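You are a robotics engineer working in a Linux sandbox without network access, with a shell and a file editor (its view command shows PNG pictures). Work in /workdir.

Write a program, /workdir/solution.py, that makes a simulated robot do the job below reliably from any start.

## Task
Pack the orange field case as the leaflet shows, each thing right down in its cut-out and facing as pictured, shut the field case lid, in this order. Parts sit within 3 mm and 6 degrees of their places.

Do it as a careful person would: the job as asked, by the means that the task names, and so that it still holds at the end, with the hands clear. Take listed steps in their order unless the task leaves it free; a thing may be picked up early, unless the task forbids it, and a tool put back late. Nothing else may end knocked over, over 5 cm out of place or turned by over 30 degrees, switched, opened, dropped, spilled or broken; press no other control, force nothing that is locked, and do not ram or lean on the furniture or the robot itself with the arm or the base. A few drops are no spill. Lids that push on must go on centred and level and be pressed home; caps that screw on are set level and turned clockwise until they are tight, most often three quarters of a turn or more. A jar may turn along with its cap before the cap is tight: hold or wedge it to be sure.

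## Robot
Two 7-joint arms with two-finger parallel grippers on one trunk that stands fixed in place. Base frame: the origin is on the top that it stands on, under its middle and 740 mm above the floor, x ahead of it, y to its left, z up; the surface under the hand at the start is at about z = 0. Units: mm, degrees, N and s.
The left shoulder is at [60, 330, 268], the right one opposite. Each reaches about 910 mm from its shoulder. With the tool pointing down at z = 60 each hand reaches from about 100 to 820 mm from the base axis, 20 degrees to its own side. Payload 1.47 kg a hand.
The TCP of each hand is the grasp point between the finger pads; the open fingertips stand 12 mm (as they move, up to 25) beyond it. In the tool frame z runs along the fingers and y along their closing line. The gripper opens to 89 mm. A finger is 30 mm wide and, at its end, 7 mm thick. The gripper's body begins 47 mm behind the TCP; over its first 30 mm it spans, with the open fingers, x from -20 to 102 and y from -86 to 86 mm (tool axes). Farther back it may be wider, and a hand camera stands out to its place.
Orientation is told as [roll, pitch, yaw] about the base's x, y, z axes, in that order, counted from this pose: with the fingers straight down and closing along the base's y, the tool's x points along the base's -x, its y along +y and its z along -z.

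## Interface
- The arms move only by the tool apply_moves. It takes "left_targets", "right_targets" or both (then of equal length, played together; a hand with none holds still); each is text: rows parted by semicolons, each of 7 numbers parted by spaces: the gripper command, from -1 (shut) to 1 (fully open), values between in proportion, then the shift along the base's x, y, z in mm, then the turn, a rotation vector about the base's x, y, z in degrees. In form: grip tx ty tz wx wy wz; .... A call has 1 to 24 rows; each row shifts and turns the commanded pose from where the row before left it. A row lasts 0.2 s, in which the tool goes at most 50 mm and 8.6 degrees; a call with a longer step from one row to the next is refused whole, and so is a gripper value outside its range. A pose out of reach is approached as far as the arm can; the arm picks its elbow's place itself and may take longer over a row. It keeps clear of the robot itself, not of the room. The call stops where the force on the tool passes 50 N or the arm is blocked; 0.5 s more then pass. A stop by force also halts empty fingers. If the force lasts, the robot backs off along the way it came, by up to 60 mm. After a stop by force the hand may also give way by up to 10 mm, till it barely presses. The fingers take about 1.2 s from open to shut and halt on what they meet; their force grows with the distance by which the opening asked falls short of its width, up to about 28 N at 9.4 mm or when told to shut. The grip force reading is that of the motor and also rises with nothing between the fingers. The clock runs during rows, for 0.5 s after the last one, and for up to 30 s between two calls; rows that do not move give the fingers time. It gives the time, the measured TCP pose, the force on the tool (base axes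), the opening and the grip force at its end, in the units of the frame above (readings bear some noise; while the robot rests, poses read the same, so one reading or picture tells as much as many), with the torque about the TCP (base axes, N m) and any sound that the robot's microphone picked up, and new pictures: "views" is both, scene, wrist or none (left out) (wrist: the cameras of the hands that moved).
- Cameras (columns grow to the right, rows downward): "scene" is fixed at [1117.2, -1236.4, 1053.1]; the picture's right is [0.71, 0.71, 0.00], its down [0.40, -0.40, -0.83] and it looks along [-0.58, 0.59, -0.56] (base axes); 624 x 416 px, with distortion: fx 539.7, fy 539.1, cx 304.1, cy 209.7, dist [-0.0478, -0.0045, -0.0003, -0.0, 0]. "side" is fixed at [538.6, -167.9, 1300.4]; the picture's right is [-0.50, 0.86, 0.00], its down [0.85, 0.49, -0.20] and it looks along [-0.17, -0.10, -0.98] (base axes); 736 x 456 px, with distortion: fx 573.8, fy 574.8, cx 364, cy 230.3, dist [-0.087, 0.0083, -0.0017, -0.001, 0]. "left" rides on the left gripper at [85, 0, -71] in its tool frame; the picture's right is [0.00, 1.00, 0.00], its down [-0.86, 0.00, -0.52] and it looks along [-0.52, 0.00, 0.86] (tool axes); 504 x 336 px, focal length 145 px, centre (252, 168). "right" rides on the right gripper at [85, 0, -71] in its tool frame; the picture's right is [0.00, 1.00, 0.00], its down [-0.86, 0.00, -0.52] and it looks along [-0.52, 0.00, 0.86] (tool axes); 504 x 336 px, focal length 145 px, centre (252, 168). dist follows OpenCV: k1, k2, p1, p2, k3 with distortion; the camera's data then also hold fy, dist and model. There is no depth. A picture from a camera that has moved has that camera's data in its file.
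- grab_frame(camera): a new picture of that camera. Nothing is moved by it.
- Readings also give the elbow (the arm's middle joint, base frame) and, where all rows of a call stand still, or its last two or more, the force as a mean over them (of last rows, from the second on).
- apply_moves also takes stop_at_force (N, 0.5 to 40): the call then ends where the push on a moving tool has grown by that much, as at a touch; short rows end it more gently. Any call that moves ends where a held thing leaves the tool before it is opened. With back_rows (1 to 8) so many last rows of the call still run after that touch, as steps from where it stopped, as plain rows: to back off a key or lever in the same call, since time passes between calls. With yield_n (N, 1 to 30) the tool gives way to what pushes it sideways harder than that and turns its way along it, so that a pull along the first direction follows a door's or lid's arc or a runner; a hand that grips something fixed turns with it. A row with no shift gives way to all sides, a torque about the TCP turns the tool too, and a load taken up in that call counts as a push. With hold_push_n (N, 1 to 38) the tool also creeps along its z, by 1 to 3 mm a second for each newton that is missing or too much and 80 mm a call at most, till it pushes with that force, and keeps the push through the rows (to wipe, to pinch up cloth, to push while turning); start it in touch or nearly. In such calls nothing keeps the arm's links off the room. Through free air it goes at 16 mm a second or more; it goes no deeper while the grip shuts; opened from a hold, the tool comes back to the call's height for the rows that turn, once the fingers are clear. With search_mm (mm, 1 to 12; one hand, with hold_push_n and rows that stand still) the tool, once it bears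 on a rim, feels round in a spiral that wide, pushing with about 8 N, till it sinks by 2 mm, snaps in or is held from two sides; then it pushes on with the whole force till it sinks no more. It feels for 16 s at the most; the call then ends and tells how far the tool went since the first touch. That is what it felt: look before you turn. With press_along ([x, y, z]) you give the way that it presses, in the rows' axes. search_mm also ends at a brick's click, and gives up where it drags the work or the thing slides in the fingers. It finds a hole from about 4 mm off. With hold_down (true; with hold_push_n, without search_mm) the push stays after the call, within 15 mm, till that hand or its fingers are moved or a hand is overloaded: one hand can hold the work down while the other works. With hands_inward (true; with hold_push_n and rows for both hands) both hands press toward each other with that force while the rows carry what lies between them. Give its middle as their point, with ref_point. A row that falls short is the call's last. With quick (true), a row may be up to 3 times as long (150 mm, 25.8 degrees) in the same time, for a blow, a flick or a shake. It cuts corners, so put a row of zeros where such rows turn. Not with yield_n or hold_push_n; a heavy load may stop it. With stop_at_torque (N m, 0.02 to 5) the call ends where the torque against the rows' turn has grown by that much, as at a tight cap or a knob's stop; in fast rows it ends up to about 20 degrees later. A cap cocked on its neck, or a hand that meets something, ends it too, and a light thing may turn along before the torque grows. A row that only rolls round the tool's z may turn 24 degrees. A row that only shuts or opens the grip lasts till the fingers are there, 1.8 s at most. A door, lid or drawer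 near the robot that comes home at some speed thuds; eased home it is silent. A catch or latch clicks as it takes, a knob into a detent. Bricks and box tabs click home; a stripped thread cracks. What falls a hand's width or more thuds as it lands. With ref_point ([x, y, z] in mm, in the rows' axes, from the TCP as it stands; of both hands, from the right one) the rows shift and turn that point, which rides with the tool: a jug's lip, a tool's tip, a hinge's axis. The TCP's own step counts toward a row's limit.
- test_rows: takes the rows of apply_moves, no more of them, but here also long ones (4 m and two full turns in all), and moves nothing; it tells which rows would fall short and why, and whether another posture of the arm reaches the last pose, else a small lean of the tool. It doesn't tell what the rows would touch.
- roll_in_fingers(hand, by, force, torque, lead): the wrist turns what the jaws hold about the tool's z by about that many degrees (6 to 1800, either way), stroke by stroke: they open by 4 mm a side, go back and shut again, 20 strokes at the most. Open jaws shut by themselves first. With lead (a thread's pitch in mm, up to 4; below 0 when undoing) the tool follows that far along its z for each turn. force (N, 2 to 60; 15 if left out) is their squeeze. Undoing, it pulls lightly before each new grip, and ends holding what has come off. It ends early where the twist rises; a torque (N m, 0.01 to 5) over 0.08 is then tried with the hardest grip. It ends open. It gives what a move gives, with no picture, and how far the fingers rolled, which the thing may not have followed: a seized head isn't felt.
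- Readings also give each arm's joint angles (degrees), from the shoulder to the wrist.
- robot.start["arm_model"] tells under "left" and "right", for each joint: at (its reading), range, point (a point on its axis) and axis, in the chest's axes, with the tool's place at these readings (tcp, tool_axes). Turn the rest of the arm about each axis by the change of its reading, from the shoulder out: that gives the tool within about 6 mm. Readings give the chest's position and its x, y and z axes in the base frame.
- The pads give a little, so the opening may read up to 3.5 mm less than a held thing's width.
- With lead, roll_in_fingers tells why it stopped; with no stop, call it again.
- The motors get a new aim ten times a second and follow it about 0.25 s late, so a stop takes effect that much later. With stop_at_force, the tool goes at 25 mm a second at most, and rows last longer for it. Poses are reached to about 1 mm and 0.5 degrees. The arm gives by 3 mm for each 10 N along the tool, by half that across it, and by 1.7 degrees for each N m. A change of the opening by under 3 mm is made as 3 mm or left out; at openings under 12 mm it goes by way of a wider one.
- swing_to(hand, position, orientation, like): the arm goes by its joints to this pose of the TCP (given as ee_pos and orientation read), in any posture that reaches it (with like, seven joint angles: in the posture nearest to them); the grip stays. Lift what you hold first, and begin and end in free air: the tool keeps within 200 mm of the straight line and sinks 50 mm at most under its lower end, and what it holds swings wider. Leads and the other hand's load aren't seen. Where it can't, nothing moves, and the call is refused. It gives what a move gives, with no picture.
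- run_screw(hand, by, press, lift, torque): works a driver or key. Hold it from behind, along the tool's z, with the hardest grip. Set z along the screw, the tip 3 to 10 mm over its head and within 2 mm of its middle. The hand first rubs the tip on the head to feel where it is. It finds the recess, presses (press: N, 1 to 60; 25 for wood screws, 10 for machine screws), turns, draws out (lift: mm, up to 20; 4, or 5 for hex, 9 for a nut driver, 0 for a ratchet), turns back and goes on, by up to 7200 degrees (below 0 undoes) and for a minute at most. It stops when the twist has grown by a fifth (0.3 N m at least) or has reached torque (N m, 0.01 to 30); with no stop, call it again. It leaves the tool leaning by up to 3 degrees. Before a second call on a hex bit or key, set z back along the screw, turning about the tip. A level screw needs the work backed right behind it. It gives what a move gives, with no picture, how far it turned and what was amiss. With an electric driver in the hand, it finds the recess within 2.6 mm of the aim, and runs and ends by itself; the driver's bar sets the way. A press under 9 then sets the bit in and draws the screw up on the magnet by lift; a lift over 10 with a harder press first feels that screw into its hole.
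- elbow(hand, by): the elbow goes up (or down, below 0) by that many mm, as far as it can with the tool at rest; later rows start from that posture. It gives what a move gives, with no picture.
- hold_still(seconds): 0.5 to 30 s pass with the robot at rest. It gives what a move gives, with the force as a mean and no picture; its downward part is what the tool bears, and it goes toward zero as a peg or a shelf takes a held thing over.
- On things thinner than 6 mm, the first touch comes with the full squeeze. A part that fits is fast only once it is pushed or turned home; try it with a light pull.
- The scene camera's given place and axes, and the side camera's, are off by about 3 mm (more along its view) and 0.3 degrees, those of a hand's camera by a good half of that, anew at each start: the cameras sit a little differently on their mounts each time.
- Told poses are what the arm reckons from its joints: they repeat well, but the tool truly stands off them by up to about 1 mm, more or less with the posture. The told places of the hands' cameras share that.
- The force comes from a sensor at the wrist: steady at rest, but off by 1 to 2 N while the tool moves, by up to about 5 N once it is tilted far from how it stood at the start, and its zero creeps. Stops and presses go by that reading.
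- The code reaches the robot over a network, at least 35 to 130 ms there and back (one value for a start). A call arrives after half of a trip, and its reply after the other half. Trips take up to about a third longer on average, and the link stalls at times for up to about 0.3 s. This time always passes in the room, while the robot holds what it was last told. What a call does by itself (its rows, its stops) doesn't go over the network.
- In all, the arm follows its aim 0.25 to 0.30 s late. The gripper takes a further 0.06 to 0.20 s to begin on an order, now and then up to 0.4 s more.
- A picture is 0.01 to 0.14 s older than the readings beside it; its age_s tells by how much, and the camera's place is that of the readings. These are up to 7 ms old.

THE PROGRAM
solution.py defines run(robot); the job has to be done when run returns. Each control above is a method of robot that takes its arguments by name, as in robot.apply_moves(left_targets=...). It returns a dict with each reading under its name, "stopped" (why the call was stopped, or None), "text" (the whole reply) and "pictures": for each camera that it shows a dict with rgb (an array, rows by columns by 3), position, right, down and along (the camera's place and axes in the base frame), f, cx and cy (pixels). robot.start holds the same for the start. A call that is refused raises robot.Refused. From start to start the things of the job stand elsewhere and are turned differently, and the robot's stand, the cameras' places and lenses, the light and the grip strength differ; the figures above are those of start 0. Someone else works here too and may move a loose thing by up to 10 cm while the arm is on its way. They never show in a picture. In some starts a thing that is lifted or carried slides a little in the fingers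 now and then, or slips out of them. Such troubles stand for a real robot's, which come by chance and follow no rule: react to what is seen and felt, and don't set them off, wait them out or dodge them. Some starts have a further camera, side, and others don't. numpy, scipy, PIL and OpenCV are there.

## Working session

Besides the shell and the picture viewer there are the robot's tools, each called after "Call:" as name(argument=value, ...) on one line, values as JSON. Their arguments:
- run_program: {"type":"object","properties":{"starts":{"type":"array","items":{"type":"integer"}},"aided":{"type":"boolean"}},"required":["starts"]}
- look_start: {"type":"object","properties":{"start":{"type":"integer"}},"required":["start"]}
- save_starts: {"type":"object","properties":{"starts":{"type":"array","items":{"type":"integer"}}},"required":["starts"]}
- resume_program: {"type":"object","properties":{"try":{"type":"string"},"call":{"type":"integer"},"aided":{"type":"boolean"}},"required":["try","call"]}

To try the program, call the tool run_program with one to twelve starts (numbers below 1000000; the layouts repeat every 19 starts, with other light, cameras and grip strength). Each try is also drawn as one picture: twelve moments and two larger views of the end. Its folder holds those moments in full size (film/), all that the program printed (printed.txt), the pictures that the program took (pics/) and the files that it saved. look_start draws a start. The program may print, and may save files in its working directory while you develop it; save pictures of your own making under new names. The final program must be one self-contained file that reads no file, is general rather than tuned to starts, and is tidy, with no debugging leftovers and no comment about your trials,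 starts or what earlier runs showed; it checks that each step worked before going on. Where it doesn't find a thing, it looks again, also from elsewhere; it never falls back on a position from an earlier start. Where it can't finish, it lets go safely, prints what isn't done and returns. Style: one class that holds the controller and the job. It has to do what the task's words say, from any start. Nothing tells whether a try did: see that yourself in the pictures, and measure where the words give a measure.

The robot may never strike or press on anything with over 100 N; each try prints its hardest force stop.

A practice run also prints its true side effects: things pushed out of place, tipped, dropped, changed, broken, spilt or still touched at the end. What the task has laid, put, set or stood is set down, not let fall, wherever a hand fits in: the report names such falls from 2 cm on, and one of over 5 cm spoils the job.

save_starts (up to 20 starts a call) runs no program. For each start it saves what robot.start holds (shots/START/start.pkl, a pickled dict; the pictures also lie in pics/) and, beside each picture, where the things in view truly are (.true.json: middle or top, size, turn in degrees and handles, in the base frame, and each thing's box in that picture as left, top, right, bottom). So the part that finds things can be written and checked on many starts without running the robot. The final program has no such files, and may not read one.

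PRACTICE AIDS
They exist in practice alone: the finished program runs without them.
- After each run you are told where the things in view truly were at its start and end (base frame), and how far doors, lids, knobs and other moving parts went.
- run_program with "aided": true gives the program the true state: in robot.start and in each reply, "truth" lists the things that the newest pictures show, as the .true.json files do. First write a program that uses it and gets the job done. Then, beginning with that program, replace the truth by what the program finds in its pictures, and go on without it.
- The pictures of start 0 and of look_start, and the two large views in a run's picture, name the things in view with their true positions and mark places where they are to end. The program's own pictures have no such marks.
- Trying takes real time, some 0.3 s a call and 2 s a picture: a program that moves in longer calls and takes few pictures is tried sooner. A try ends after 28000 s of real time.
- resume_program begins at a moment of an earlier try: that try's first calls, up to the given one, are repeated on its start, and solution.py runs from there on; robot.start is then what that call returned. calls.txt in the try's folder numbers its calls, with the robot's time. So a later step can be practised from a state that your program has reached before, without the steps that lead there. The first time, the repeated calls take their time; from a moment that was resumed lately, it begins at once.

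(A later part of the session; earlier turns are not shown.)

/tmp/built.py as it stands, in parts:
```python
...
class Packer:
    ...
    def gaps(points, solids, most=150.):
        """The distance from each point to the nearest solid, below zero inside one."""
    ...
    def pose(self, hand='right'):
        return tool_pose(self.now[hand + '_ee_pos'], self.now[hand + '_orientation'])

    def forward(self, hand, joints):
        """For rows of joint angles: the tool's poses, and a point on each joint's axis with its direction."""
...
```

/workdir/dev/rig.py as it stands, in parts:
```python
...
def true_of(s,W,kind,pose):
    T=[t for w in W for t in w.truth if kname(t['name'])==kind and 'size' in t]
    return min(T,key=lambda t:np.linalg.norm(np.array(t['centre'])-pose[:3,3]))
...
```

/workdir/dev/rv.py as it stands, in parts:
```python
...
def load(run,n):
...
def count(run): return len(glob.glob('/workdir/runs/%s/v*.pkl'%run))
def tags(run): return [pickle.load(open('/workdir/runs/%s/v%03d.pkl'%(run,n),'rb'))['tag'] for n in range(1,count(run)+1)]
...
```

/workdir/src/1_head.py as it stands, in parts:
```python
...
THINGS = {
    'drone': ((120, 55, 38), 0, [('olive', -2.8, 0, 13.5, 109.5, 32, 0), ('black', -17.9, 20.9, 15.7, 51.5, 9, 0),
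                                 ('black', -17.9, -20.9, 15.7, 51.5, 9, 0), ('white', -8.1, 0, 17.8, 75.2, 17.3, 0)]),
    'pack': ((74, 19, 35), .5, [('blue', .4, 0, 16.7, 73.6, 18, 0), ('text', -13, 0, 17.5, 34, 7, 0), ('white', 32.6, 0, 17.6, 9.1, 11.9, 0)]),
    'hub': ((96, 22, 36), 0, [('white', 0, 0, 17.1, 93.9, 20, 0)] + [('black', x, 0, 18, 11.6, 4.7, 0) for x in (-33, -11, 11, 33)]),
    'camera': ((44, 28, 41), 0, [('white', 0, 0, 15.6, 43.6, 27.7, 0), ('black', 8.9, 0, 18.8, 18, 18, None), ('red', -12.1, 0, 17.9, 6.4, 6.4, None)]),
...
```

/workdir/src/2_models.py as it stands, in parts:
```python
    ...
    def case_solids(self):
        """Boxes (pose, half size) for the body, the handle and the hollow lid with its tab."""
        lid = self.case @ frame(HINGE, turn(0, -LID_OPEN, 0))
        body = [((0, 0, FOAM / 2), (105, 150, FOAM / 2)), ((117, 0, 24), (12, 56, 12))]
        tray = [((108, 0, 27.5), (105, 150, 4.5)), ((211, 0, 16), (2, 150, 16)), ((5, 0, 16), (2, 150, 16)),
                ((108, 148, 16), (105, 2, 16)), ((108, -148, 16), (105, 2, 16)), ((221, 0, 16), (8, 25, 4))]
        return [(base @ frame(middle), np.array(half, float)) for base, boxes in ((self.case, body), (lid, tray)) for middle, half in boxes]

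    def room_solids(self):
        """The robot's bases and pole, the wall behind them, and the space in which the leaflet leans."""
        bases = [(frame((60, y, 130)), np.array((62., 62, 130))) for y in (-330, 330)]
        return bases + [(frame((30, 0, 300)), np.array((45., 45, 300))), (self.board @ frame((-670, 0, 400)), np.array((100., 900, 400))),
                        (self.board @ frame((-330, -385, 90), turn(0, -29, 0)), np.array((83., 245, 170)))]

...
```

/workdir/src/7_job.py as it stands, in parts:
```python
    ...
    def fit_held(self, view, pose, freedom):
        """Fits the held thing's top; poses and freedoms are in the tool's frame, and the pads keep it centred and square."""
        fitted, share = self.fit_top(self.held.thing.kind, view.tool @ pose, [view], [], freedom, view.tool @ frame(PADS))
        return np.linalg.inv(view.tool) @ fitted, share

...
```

```bash
cd /workdir/runs; grep -h "STOP" 016_start*/log.txt | cut -c1-220; for r in 016_start{1,2,3,5,13,17}; do echo $r; grep "case \[" $r/log.txt | awk -F'[][, ]+' '{ if ($4*$4+$5*$5>0.8 || $6*$6>0.04) printf "%s:(%s,%s,%s) ", $2,$4,$5,$6}'; echo; done; grep -h "lid" 016_start13/log.txt | cut -c1-100
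```

```text
 371   STOP stopped in row 24 (right hand): the arm was blocked (forearm on something outside); the commanded pose is now the measured one [304.0, -556.0, 173.0] [51.0, -65.0, -88.0, 117.0, -24.0, 97.0, 70.0]
 738   STOP stopped in row 6 (right hand): the arm was blocked (upper arm on something outside); the commanded pose is now the measured one [521.0, 21.0, 86.0] [28.0, 53.0, 6.0, 62.0, 11.0, 90.0, 30.0]
 764   STOP stopped in row 17 (right hand): the arm was blocked (upper arm on something outside); the commanded pose is now the measured one [515.0, 11.0, 74.0] [35.0, 60.0, -6.0, 51.0, 16.0, 101.0, 18.0]
 767   STOP stopped in row 10 (right hand): the arm was blocked (upper arm on something outside); the commanded pose is now the measured one [514.0, 15.0, 118.0] [34.0, 58.0, -6.0, 48.0, 16.0, 106.0, 19.0]
 792   STOP stopped in row 17 (right hand): the arm was blocked (upper arm on something outside); the commanded pose is now the measured one [502.0, 10.0, 85.0] [31.0, 54.0, 5.0, 59.0, 6.0, 97.0, 19.0]
 884   STOP stopped in row 9 (right hand): the arm was blocked (upper arm on something outside); the commanded pose is now the measured one [265.0, 222.0, 59.0] [40.0, 64.0, 27.0, 61.0, 18.0, 88.0, -127.0]
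 886   STOP stopped in row 2 (right hand): the arm was blocked (upper arm on something outside); the commanded pose is now the measured one [268.0, 222.0, 66.0] [40.0, 64.0, 27.0, 60.0, 18.0, 89.0, -127.0]
016_start1
479:(0.46,1.18,-0.01) 524:(-1.05,0.08,0.31) case:(0.13,0.01,1.0) case:(0.05,-0.03,1.0) case:(-0.11,0.05,1.0) 
016_start2
536:(-1.18,0.46,0.45) 
016_start3
514:(-2.26,0.9,0.81) 
016_start5
580:(-1.79,1.08,0.64) case:(0.02,-0.1,1.0) 
016_start13
509:(-1.82,1.16,0.93) 
016_start17
369:(0.91,-0.13,0.11) 469:(-1.57,0.99,0.64) 
 698   slid [0.0, 0.0, 0.0] at [1.09, 28.61, -1.51] 1.0 w 27.5 TRUE-EST [0.9, -0.1, -0.5] y-114.0 T0
 741   slid [0.0, 0.0, 0.0] at [1.94, 26.88, -0.41] 0.88 w 27.5 TRUE-EST [0.7, -0.2, -1.6] y-80.0 T0
 787   lid 96 [-0.8, 2.4, -0.9] [0.01, 0.36, -0.12]
 788   lid 90 [-0.3, 1.8, -1.2] [0.0, 0.63, -0.3]
 789   lid 84 [-0.7, -1.9, -0.4] [-0.0, 0.35, -0.37]
 795   lid 78 [0.0, -0.4, 2.2] [0.07, -0.06, 0.32]
 796   lid 72 [0.7, -1.9, 3.4] [0.23, -0.34, 0.81]
 798   lid 66 [0.0, -1.7, 0.2] [0.25, -0.6, 0.83]
 799   lid 60 [-1.8, -1.2, 0.7] [0.23, -0.77, 0.79]
 800   lid 54 [-3.5, 0.5, 0.0] [0.05, -0.69, 0.54]
 801   lid 48 [-4.9, 1.6, -0.2] [-0.3, -0.44, 0.16]
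 802   lid 42 [-6.0, 1.0, -0.5] [-0.84, -0.29, -0.32]
 803   lid 36 [-6.2, -0.6, 0.4] [-1.42, -0.37, -0.74]
 804   lid 30 [-5.8, 0.0, 0.5] [-2.04, -0.37, -1.1]
 806   lid 24 [-5.1, -1.3, -0.1] [-2.68, -0.56, -1.39]
 807   lid 18 [-2.7, -0.9, 0.3] [-3.03, -0.69, -1.5]
 808   lid 12 [2.1, -0.6, 0.5] [-2.72, -0.78, -1.44]
 809   lid 6 [3.9, -1.0, 0.3] [-2.13, -0.93, -1.37]
 813   lid end [4.8, -0.1, -0.3] click
 818   lid pull [541.4, -246.8, 90.5] None
```

```bash
cd /workdir/runs; grep -A60 "STEP camera.*to 8" 016_start1/log.txt | grep -v " aim \|case" | cut -c1-150 | head -48
```

```text
 634 STEP camera right w 44.0 12 from [76.0, 280.0, 29.0] [-0.0, 0.0, 1.0] [-0.0, 0.0, -44.0] to 8 [0.0, 0.0, -180.0] [0.82, 1294.72, 1.08, 1.0, 1.08]
 642   there [-0.5, -0.01, 0.0] 0.75 1208 TRUE-EST [-1.0, 0.5, 0.5] y-135.0 T0 v 81
 651   grip [0.67, -0.0, -0.0] at [0.63, 26.1, -0.0] 0.78 w 44.0 TRUE-EST [-0.6, -0.1, 0.5] y-134.0 T0 v 82
 660   hover [1.25, 0.0, 0.0] at [1.88, 26.1, -0.0] 0.66 w 44.0 TRUE-EST [-1.7, 0.1, -0.6] y90.0 T0 v 83
 660   slid [0.0, 0.0, 0.0] at [-0.81, 24.66, 9.08] 0.85 w 44.0 TRUE-EST [1.0, 0.1, -2.0] y90.0 T0 v 83
 668   low [0.44, 0.24, 19.44, 0.0, -0.32, -0.27] J [22, -7, -2, 153, -8, 26, 26]
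 669   hover [0.65, 0.0, 0.0] at [-0.16, 24.66, 9.08] 0.79 w 44.0 TRUE-EST [0.4, 0.3, -1.8] y91.0 T9 v 84
 674   low [0.35, 0.5, 19.57, -0.3, 0.07, -0.21] J [22, -7, -2, 152, -8, 27, 26]
 675   hover [-0.15, 0.0, 0.0] at [-0.63, 24.66, 9.08] 0.7 w 44.0 TRUE-EST [0.0, -0.1, -1.3] y91.0 T9 v 85
 680   low [0.55, 0.06, 19.56, 0.1, -0.02, 0.05] J [22, -7, -2, 152, -7, 26, 25]
 681   hover [-0.52, 0.0, 0.0] at [-1.08, 24.66, 9.08] 0.74 w 44.0 TRUE-EST [0.9, -0.4, -0.9] y91.0 T9 v 86
 686   low [0.22, 0.05, 19.54, -0.19, -0.33, 0.09] J [21, -8, -2, 153, -8, 26, 26]
 687   hover [0.13, 0.0, 0.0] at [-0.69, 24.66, 9.08] 0.77 w 44.0 TRUE-EST [0.9, 0.7, -0.8] y90.0 T9 v 87
 691   low [-0.06, -0.14, 23.01, -0.2, 0.37, 0.1] J [21, -8, -2, 152, -7, 28, 25]
 691   rim [0.0, 0.0, 0.0] at [-3.66, 27.67, 9.08] 0 w 44.0 TRUE-EST [3.3, -1.3, -7.4] y91.0 T9 v 87
 692   hover [0.08, -0.0, 0.0] at [-3.58, 27.67, 9.08] 0.73 w 44.0 TRUE-EST [2.7, -0.2, 2.2] y91.0 T9 v 88
 697   low [-0.56, 0.06, 18.5, 0.1, 0.08, 0.06] J [21, -7, -2, 152, -7, 27, 25]
 698   hover [0.53, 0.0, 0.0] at [-3.09, 27.67, 9.08] 0.69 w 44.0 TRUE-EST [2.3, -0.1, 1.6] y90.0 T9 v 89
 704   low [0.24, -0.11, 16.42, -0.0, 0.08, 0.06] J [21, -6, -2, 151, -7, 27, 25]
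 704   rim [0.0, 0.0, 0.0] at [-5.49, 24.09, 9.08] 0 w 44.0 TRUE-EST [8.3, -0.1, -17.5] y91.0 T9 v 89
 706   hover [0.41, 0.0, 0.0] at [-5.07, 24.09, 9.08] 0.4 w 44.0 TRUE-EST [4.8, 1.0, -1.1] y91.0 T9 v 90
 706   slid [0.0, 0.0, 0.0] at [-5.13, 29.84, 7.86] 0.78 w 44.0 TRUE-EST [4.0, 1.0, 4.6] y91.0 T9 v 90
 713   low [-0.23, 0.0, 14.75, 0.1, 0.26, 0.04] J [21, -6, -2, 151, -5, 28, 24]
 713   rim [0.0, 0.0, 0.0] at [-5.25, 24.59, 7.86] 0 w 44.0 TRUE-EST [1.9, 1.0, -13.6] y91.0 T8 v 90
 713 SETBACK the camera does not go into its cut-out v 90
 740 STEP camera right w 44.0 12 from [70.0, 287.0, 30.0] [-0.0, 0.0, 1.0] [-0.0, 0.0, -44.0] to 8 [0.0, 0.0, -180.0] [0.83, 1285.8, 1.08, 1.0, 1.08] 
 748   there [-0.14, 0.17, 0.0] 0.68 1205 TRUE-EST [-1.3, 0.6, 0.5] y-134.0 T0 v 94
 762   grip [0.3, -0.0, 0.0] at [0.24, 26.1, -0.0] 0.66 w 44.0 TRUE-EST [-1.0, -0.5, 0.5] y-134.0 T0 v 95
 771   hover [0.98, -0.0, -0.0] at [1.22, 26.1, -0.0] 0.72 w 44.0 TRUE-EST [-1.9, 0.4, 0.4] y91.0 T0 v 96
 771   slid [0.0, 0.0, 0.0] at [-0.05, 26.67, 2.02] 0.74 w 44.0 TRUE-EST [-0.6, 0.4, 1.0] y91.0 T0 v 96
 778   low [-0.12, -0.42, -0.05, -0.1, -0.28, -0.08] J [19, -1, 0, 147, -2, 32, 20]
 781   seat camera [0.99, -0.62, -0.01] 1.0 0.56 0.75 v 97
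 792 STEP checker right w 26.0 12 from [29.0, 358.0, 27.0] [-0.0, 0.0, 1.0] [0.0, 0.0, 150.0] to 9 [0.0, 0.0, -90.0] [0.86, 1434.46, 0.94, 1.0, 0.94] 
 796   there [0.4, -0.7, 0.0] 0.84 1353 TRUE-EST [-1.1, 0.2, -0.0] y-31.0 T0 v 100
 810   grip [0.54, 0.0, -0.0] at [1.13, 29.9, -0.3] 0.65 w 25.9 TRUE-EST [-1.6, 0.3, 0.0] y-30.0 T0 v 101
 817   hover [-0.94, 0.0, -0.0] at [0.19, 29.9, -0.3] 0.92 w 25.9 TRUE-EST [-1.1, 1.0, -0.1] y90.0 T1 v 102
 817   slid [0.0, 0.0, 0.0] at [1.16, 28.95, -0.52] 0.92 w 25.9 TRUE-EST [-1.1, -0.0, -1.0] y90.0 T1 v 102
 822   low [0.42, 0.51, 20.14, -0.18, -0.2, -0.31] J [25, 2, 2, 139, -1, 40, -62]
 824   hover [0.23, -0.0, -0.0] at [1.39, 28.95, -0.52] 0.6 w 25.9 TRUE-EST [-0.4, -0.8, -0.8] y91.0 T1 v 103
 830   low [0.48, 0.49, 1.04, 0.02, 0.0, -0.02] J [25, 4, 3, 140, -1, 36, -62]
 833   seat checker [0.75, -0.37, 0.29] 1.0 0.49 0.8 v 104
 842 STEP red pot right w 28.0 12 from [159.0, 180.0, 14.0] [-1.0, -0.0, 0.0] [0.0, 0.0, 179.0] to ([75.0, 330.0, 23.0], [-1.0, 0.0, 0.0]) [0.0, 0.0, 
 848   there [1.85, -0.07, 0.0] 0.96 878 TRUE-EST [-0.6, 0.2, -0.0] y90.0 T90 v 107
 882 STEP red pot right w 28.0 12 from [75.0, 329.0, 23.0] [-1.0, -0.0, 0.0] [0.0, -38.0, 133.0] to ([75.0, 330.0, 28.0], [0.0, 0.0, 1.0]) [0.0, 52.0,
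 888   there [-0.59, 0.29, 0.0] 0.69 259 TRUE-EST [-1.5, 1.3, -0.0] y45.0 T90 v 110
 925 STEP red pot right w 28.0 12 from [74.0, 331.0, 28.0] [0.0, -0.0, 1.0] [-0.0, -0.0, -143.0] to 10 [0.0, 0.0, -180.0] [0.9, 642.67, 0.91, 1.0, 0.9
 931   there [0.26, -0.28, 0.0] 0.77 603 TRUE-EST [-1.1, 0.3, 0.0] y-54.0 T0 v 113
 944   grip [0.45, 0.0, 0.0] at [0.04, 29.1, -0.1] 0.87 w 28.1 TRUE-EST [-1.2, -0.4, 0.0] y-54.0 T0 v 114
```

```bash
cd /workdir/dev; cat > hd.py <<'E'
from rv import *
def holds(runs):
    for run in runs:
        T=tags(run); g=None
        for n,t in enumerate(T,1):
            if t=='pick': g=n; first=True
            elif t=='insert' and first: first=False; yield run,g,n
def inhand(s,v):
    t=true_of(s,[v],s.held.thing.kind,v.tool@s.held.pose); return (np.linalg.inv(v.tool)@np.r_[t['centre'],1])[:3],t.get('tilt',0)
RUNS=['016_start%d'%k for k in (1,2,3,5,7,13,17)]
if __name__=='__main__':
    H=[]
    for run,g,n in holds(RUNS):
        s,v=load(run,g); a,ta=inhand(s,v); P0=s.held.pose.copy(); p1,sh1=s.fit_held(v,P0,(3,0,0,0,0,0)); k=s.held.thing.kind
        s,v=load(run,n); b,tb=inhand(s,v); p2,sh2=s.fit_held(v,p1,(3,0,0,0,0,0))
        H.append((run,g,n,k,b-a,ta,tb,p1[0,3]-P0[0,3],p2[0,3]-p1[0,3],a-P0[:3,3]))
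    pickle.dump(H,open('/tmp/H.pkl','wb'))
    for k in THINGS:
        R=[h for h in H if h[3]==k and abs(h[4][2])<1.6]
        print(k,len(R),'grip dx',np.round([h[7] for h in R][:9],1),'hover dx',np.round([h[8] for h in R][:9],1), 'sd %.2f'%np.std([h[8] for h in R]))
    for h in H:
        if abs(h[4][2])>=1.6 or abs(h[4][0])>1.8 or h[6]>2: print(h[0],h[1],h[2],h[3],h[4].round(1),h[5],h[6],round(h[8],1))
E
python hd.py; cd ../runs; grep -c " low " 016_*/log.txt;  grep -h " low " 016_*/log.txt | awk -F'[][, ]+' '$6>12' | wc -l
```

```text
drone 6 grip dx [-0.2  0.4 -0.1  0.9  0.4  0.5] hover dx [ 0.1  0.5  0.3 -0.1 -0.5 -0. ] sd 0.32
pack 26 grip dx [-0.1 -0.3 -0.3 -0.5 -0.2 -0.3  0.2  0.1 -1. ] hover dx [ 0.2  0.3  0.4 -0.3  0.3 -0.3 -0.   0.  -0. ] sd 0.31
hub 7 grip dx [-0.1  0.1 -0.5 -0.  -0.5 -0.   0.4] hover dx [ 0.2  0.3  1.1 -0.2  0.5 -0.5 -0.6] sd 0.54
camera 6 grip dx [ 0.7  0.3 -0.5  0.5 -0.2  0.5] hover dx [ 1.2  1.   0.5 -0.1  0.  -0.3] sd 0.56
checker 6 grip dx [ 0.5  0.3  0.1 -0.4  0.1  0.2] hover dx [-0.9 -0.6  0.1 -0.1  0.4  0.2] sd 0.47
green box 6 grip dx [ 0.9 -0.1 -0.1 -0.1 -0.2 -0.1] hover dx [-1.3  0.1 -0.5 -1.   0.1 -0.5] sd 0.52
purple box 6 grip dx [ 0.2 -0.3 -0.3 -0.4  0.   0.2] hover dx [-1.1 -0.4 -0.1  0.6  0.2 -0.1] sd 0.51
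red pot 5 grip dx [ 0.4  0.4 -0.4 -0.  -0.4] hover dx [-0.7 -1.3 -0.1 -0.2  0.3] sd 0.52
teal pot 6 grip dx [ 1.   0.9 -1.1  0.5  1.  -0.3] hover dx [-1.1 -1.7  0.4 -1.2 -1.  -0.5] sd 0.63
pink pot 6 grip dx [-0.1  0.6  0.4  0.4  0.3 -0.1] hover dx [-1.4 -0.5 -0.3 -0.8 -1.5 -0.9] sd 0.45
016_start3 18 19 drone [0.1 1.3 3.2] 0 0 0.5
016_start3 30 31 pack [-0.1 -0.   2.7] 1 1 1.1
016_start3 54 55 pack [-0.5  0.3  5.3] 0 0 2.5
016_start3 90 91 red pot [3.  1.2 9.3] 0 2 -0.3
016_start13 52 53 hub [0.2 0.2 0.3] 14 3 -0.5
016_start17 80 81 camera [ 0.7 -0.   5.9] 0 0 0.8
016_start1/log.txt:28
016_start12/log.txt:0
016_start13/log.txt:14
016_start17/log.txt:14
016_start2/log.txt:19
016_start3/log.txt:27
016_start5/log.txt:19
016_start7/log.txt:8
44
```

```bash
cd /workdir/dev; cat > lg.py <<'E'
import re,sys,glob,numpy as np
A=[];rows=[]
for f in sorted(glob.glob('/workdir/runs/%s*/log.txt'%sys.argv[1])):
    cur=None
    for l in open(f):
        w=l.split(); L=[eval(x) for x in re.findall(r'\[[-0-9., e]*\]',l)]
        if w[1]=='STEP': cur=dict(f=f.split('/')[-2][4:],t=w[0],k=w[2],low=[],slid=[],g=None,h=[],aim=[],seat=None); rows.append(cur)
        elif w[1]=='grip': cur['g']=L[0][0]
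        elif w[1] in('hover','rim'): cur['h'].append(L[0][0])
        elif w[1]=='slid': cur['slid'].append(L[1])
        elif w[1]=='aim': cur['aim'].append(L[0])
        elif w[1]=='low': cur['low'].append(L[0])
        elif w[1]=='seat' and cur['seat'] is None: cur['seat']=L[0]
R=[r for r in rows if r['low']]
print(len(R),'insertions; first-try misses',sum(r['low'][0][2]>14 for r in R))
for r in R:
    if r['low'][0][2]>14: print(r['f'],r['t'],r['k'],'g',r['g'],'h',r['h'][:4],'slid',r['slid'][:1],'aim',np.round(r['aim'][2],1)[[0,1,3,4,5]].tolist() if len(r['aim'])>2 else None,'low',[round(x[2]) for x in r['low']])
for i in range(3): print('aim',i,np.std([r['aim'][i] for r in R if len(r['aim'])>i],0).round(2),np.abs([r['aim'][i] for r in R if len(r['aim'])>i]).max(0).round(1)[[0,1,3,4,5]])
print('low ok',np.percentile([r['low'][-1][2] for r in R if r['low'][-1][2]<14],[0,10,50,90,100]).round(1))
E
python lg.py 016
```

```text
85 insertions; first-try misses 15
start1 373 hub g -0.08 h [0.19, 0.2, 0.1, -0.47] slid [] aim [-0.0, -0.3, 0.7, 0.0, 0.2] low [19, 19, 19, 20, 0]
start1 634 camera g 0.67 h [1.25, 0.65, -0.15, -0.52] slid [[-0.81, 24.66, 9.08]] aim [0.5, 0.2, 0.1, -0.3, -0.2] low [19, 20, 20, 20, 23, 18, 16, 15]
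start1 792 checker g 0.54 h [-0.94, 0.23] slid [[1.16, 28.95, -0.52]] aim [0.3, 0.8, -0.2, -0.3, 0.2] low [20, 1]
start1 925 red g 0.45 h [-0.67, -0.5] slid [[-1.01, 30.59, -4.02]] aim [0.4, -0.4, 0.1, 0.0, 0.1] low [19, -1]
start1 1022 pink g -0.05 h [-1.4, 0.98] slid [[-0.42, 28.13, 5.92]] aim [0.1, -0.5, -0.1, -0.5, -0.1] low [20, 0]
start13 291 pack g 0.06 h [0.37, 0.0, 0.0] slid [] aim [-0.2, 0.2, -0.1, -0.2, 0.5] low [18, 2]
start17 242 pack g -0.18 h [0.31, 0.0, -0.28] slid [] aim [-0.0, -0.4, -0.0, 0.0, 0.3] low [18, 2]
start2 638 red g 0.39 h [-1.25, -0.27, 0.38, -0.7] slid [[1.56, 28.49, -3.35]] aim [-0.2, 0.4, -0.1, -0.2, 0.3] low [20, 20, 20, 20, 20, 21, 2]
start3 73 drone g 0.38 h [0.5, 0.0, -0.31, -0.49] slid [] aim [-0.6, 0.6, 0.2, -0.4, -0.2] low [22, 21, 20, 21, 21, 21, 1]
start3 159 pack g 0.34 h [1.13, 0.0, 0.75, 0.0] slid [[2.17, 34.8, -3.51]] aim [0.3, -1.0, 0.4, -0.1, -0.0] low [16, 25, 22, 20, 20, 20, 2]
start3 627 red g 0.29 h [-0.35, 0.0, 0.46] slid [[1.33, 39.58, -4.58]] aim [0.4, -0.4, -0.0, 0.1, 0.1] low [18, 1]
start3 894 pink g 0.38 h [-0.26, 1.05] slid [[-0.63, 27.5, 4.72]] aim [-0.3, -0.3, -0.0, 0.3, -0.0] low [20, 0]
start5 554 purple g -0.39 h [0.59, 0.38, 0.28, -0.03] slid [[1.0, 27.27, -1.78]] aim [-0.1, 0.5, -0.0, 0.3, -0.2] low [19, 20, 20, 20, 23, 1]
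start5 940 teal g 0.5 h [-1.16, 1.17] slid [[-2.37, 30.2, 1.83]] aim [0.0, 0.2, -0.2, 0.1, -0.4] low [19, -2]
start7 72 drone g 0.88 h [-0.13, -0.15, 0.0, 1.15] slid [[-1.24, 27.15, 0.89]] aim [0.5, 0.2, 0.2, 0.0, 0.1] low [19, 18, -3]
aim 0 [0.39 0.44 0.44 0.18 0.19 0.22] [1.  1.4 0.6 0.4 0.5]
aim 1 [0.42 0.42 0.41 0.17 0.21 0.2 ] [1.2 1.  0.4 0.4 0.4]
aim 2 [0.38 0.39 0.39 0.18 0.19 0.19] [0.9 1.  0.7 0.5 0.5]
low ok [-3.  -0.3  0.1  1.1  4.9]
```

```bash
cd /workdir/dev; cat > q6.py <<'E'
from rv import *
s,v=load('016_start5',30); A=s.arms['right']; print(np.round(A['point']).tolist(),np.round(A['at']).tolist(),np.round(A['axis'],2).tolist(),A['tcp'])
def d(J):
    _,l,ax=s.forward('right',np.array([J],float)); l=l[0]; t=np.linspace(0,1,31)[:,None]; S=s.case_solids()[2:]
    up=l[1]*(1-t)+l[3]*t; fo=l[3]*(1-t)+l[5]*t; gu=s.gaps(up,S,300.); gf=s.gaps(fo,S,300.); gl=s.gaps(fo,s.room_solids()[-1:],300.)
    return 'upper %.0f at %.0f  fore %.0f at %.2f leaflet %.0f elbow %s'%(gu.min(),np.linalg.norm(up[gu.argmin()]-l[1]),gf.min(),gf.argmin()/30,gl.min(),l[3].round())
for J in ([51,-65,-88,117,-24,97,70],[28,53,6,62,11,90,30],[35,60,-6,51,16,101,18],[34,58,-6,48,16,106,19],[31,54,5,59,6,97,19],[40,64,27,61,18,88,-127]): print(J,d(J))
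R=[]
for n in range(2,count('016_start5')+1):
    s,v=load('016_start5',n); J=s.now['right_joint angles']; R.append((int(d(J).split()[1]),n,np.round(J).astype(int).tolist(),d(J)))
for r in sorted(R)[:6]: print(r[1:])
E
python q6.py; grep -B3 -A4 "STOP" ../runs/016_start5/log.txt | grep "STEP\|SETB" | cut -c1-170
```

```text
[[60.0, -330.0, 0.0], [60.0, -330.0, 0.0], [13.0, -319.0, 289.0], [61.0, -340.0, 298.0], [343.0, -470.0, 462.0], [343.0, -470.0, 462.0], [412.0, -501.0, 364.0]] [-13.0, -9.0, -11.0, 84.0, -2.0, 105.0, 156.0] [[0.0, 0.0, 1.0], [0.23, 0.97, 0.0], [-0.16, 0.04, 0.99], [0.4, 0.91, 0.03], [0.88, -0.4, 0.26], [0.41, 0.91, 0.0], [-0.0, 0.0, -1.0]] [411.9, -500.6, 214.6]
[51, -65, -88, 117, -24, 97, 70] upper 77 at 0  fore 272 at 0.33 leaflet 110 elbow [ -66. -569.  393.]
[28, 53, 6, 62, 11, 90, 30] upper 42 at 89  fore 189 at 0.00 leaflet 300 elbow [ 292. -201.  403.]
[35, 60, -6, 51, 16, 101, 18] upper 30 at 99  fore 166 at 0.00 leaflet 300 elbow [ 292. -174.  369.]
[34, 58, -6, 48, 16, 106, 19] upper 33 at 99  fore 172 at 0.00 leaflet 300 elbow [ 292. -180.  379.]
[31, 54, 5, 59, 6, 97, 19] upper 40 at 89  fore 182 at 0.00 leaflet 300 elbow [ 287. -188.  398.]
[40, 64, 27, 61, 18, 88, -127] upper 29 at 109  fore 133 at 0.00 leaflet 300 elbow [ 262. -129.  354.]
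(52, [54, 51, 1, 65, -1, 64, -35], 'upper 54 at 89  fore 159 at 0.07 leaflet 300 elbow [ 213. -120.  413.]')
(55, [53, 51, 2, 64, -2, 65, -35], 'upper 55 at 89  fore 159 at 0.03 leaflet 300 elbow [ 214. -121.  413.]')
(101, [38, 42, -7, 80, 16, 76, 27], 'upper 57 at 79  fore 204 at 0.00 leaflet 300 elbow [ 248. -189.  450.]')
(60, [3, 36, -35, 104, -7, 91, -32], 'upper 64 at 40  fore 235 at 0.17 leaflet 300 elbow [ 268. -350.  480.]')
(93, [29, 31, 9, 98, -6, 52, 41], 'upper 69 at 40  fore 228 at 0.13 leaflet 300 elbow [ 226. -228.  493.]')
(99, [30, 31, 8, 98, -5, 52, 40], 'upper 69 at 40  fore 227 at 0.13 leaflet 300 elbow [ 226. -227.  493.]')
 341 STEP green box right w 37.0 12 from [136.0, 426.0, 11.0] [-0.0, -1.0, -0.0] [0.0, 38.0, 179.0] to ([-24.0, -330.0, 61.0], [-1.0, 0.0, 0.0]) [-0.0, -52.0, 90.0] [0.9,
 371 SETBACK the way was blocked v 53
 407 STEP green box right w 37.0 12 from [136.0, 425.0, 11.0] [-0.0, -1.0, -0.0] [0.0, 38.0, 179.0] to ([-24.0, -330.0, 61.0], [-1.0, 0.0, 0.0]) [-0.0, -52.0, 90.0] [0.89
 732 STEP red pot right w 28.0 12 from [165.0, 270.0, 14.0] [1.0, -0.0, 0.0] [0.0, -38.0, 179.0] to ([-76.0, 470.0, 19.0], [0.0, 0.0, 1.0]) [0.0, 52.0, 0.0] [0.96, 694.84
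 738 SETBACK the way was blocked v 91
 757 STEP red pot right w 28.0 12 from [165.0, 270.0, 14.0] [1.0, 0.0, -0.0] [0.0, -38.0, 180.0] to ([-76.0, 470.0, 19.0], [0.0, 0.0, 1.0]) [0.0, 52.0, 0.0] [0.96, 719.25
 764 SETBACK the way was blocked v 94
 785 STEP red pot right w 28.0 12 from [166.0, 270.0, 14.0] [-1.0, -0.0, -0.0] [0.0, -38.0, -180.0] to ([-76.0, 470.0, 19.0], [0.0, 0.0, 1.0]) [0.0, 52.0, -0.0] [0.95, 71
 792 SETBACK the way was blocked v 97
 810 STEP red pot right w 28.0 12 from [165.0, 271.0, 14.0] [-1.0, 0.0, 0.0] [0.0, -20.0, 180.0] to ([-76.0, 280.0, 23.0], [-1.0, 0.0, 0.0]) [0.0, -20.0, -90.0] [0.97, 69
 852 STEP red pot right w 28.0 12 from [-76.0, 282.0, 23.0] [1.0, 0.0, -0.0] [0.0, -38.0, -90.0] to ([-76.0, 470.0, 19.0], [0.0, 0.0, 1.0]) [0.0, 52.0, 0.0] [0.92, 692.04
 894 STEP red pot right w 28.0 12 from [-75.0, 478.0, 19.0] [-0.0, 0.0, 1.0] [-0.0, -0.0, -97.0] to 10 [0.0, 0.0, -179.0] [0.88, 654.45, 0.84, 1.0, 0.84] v 106
```

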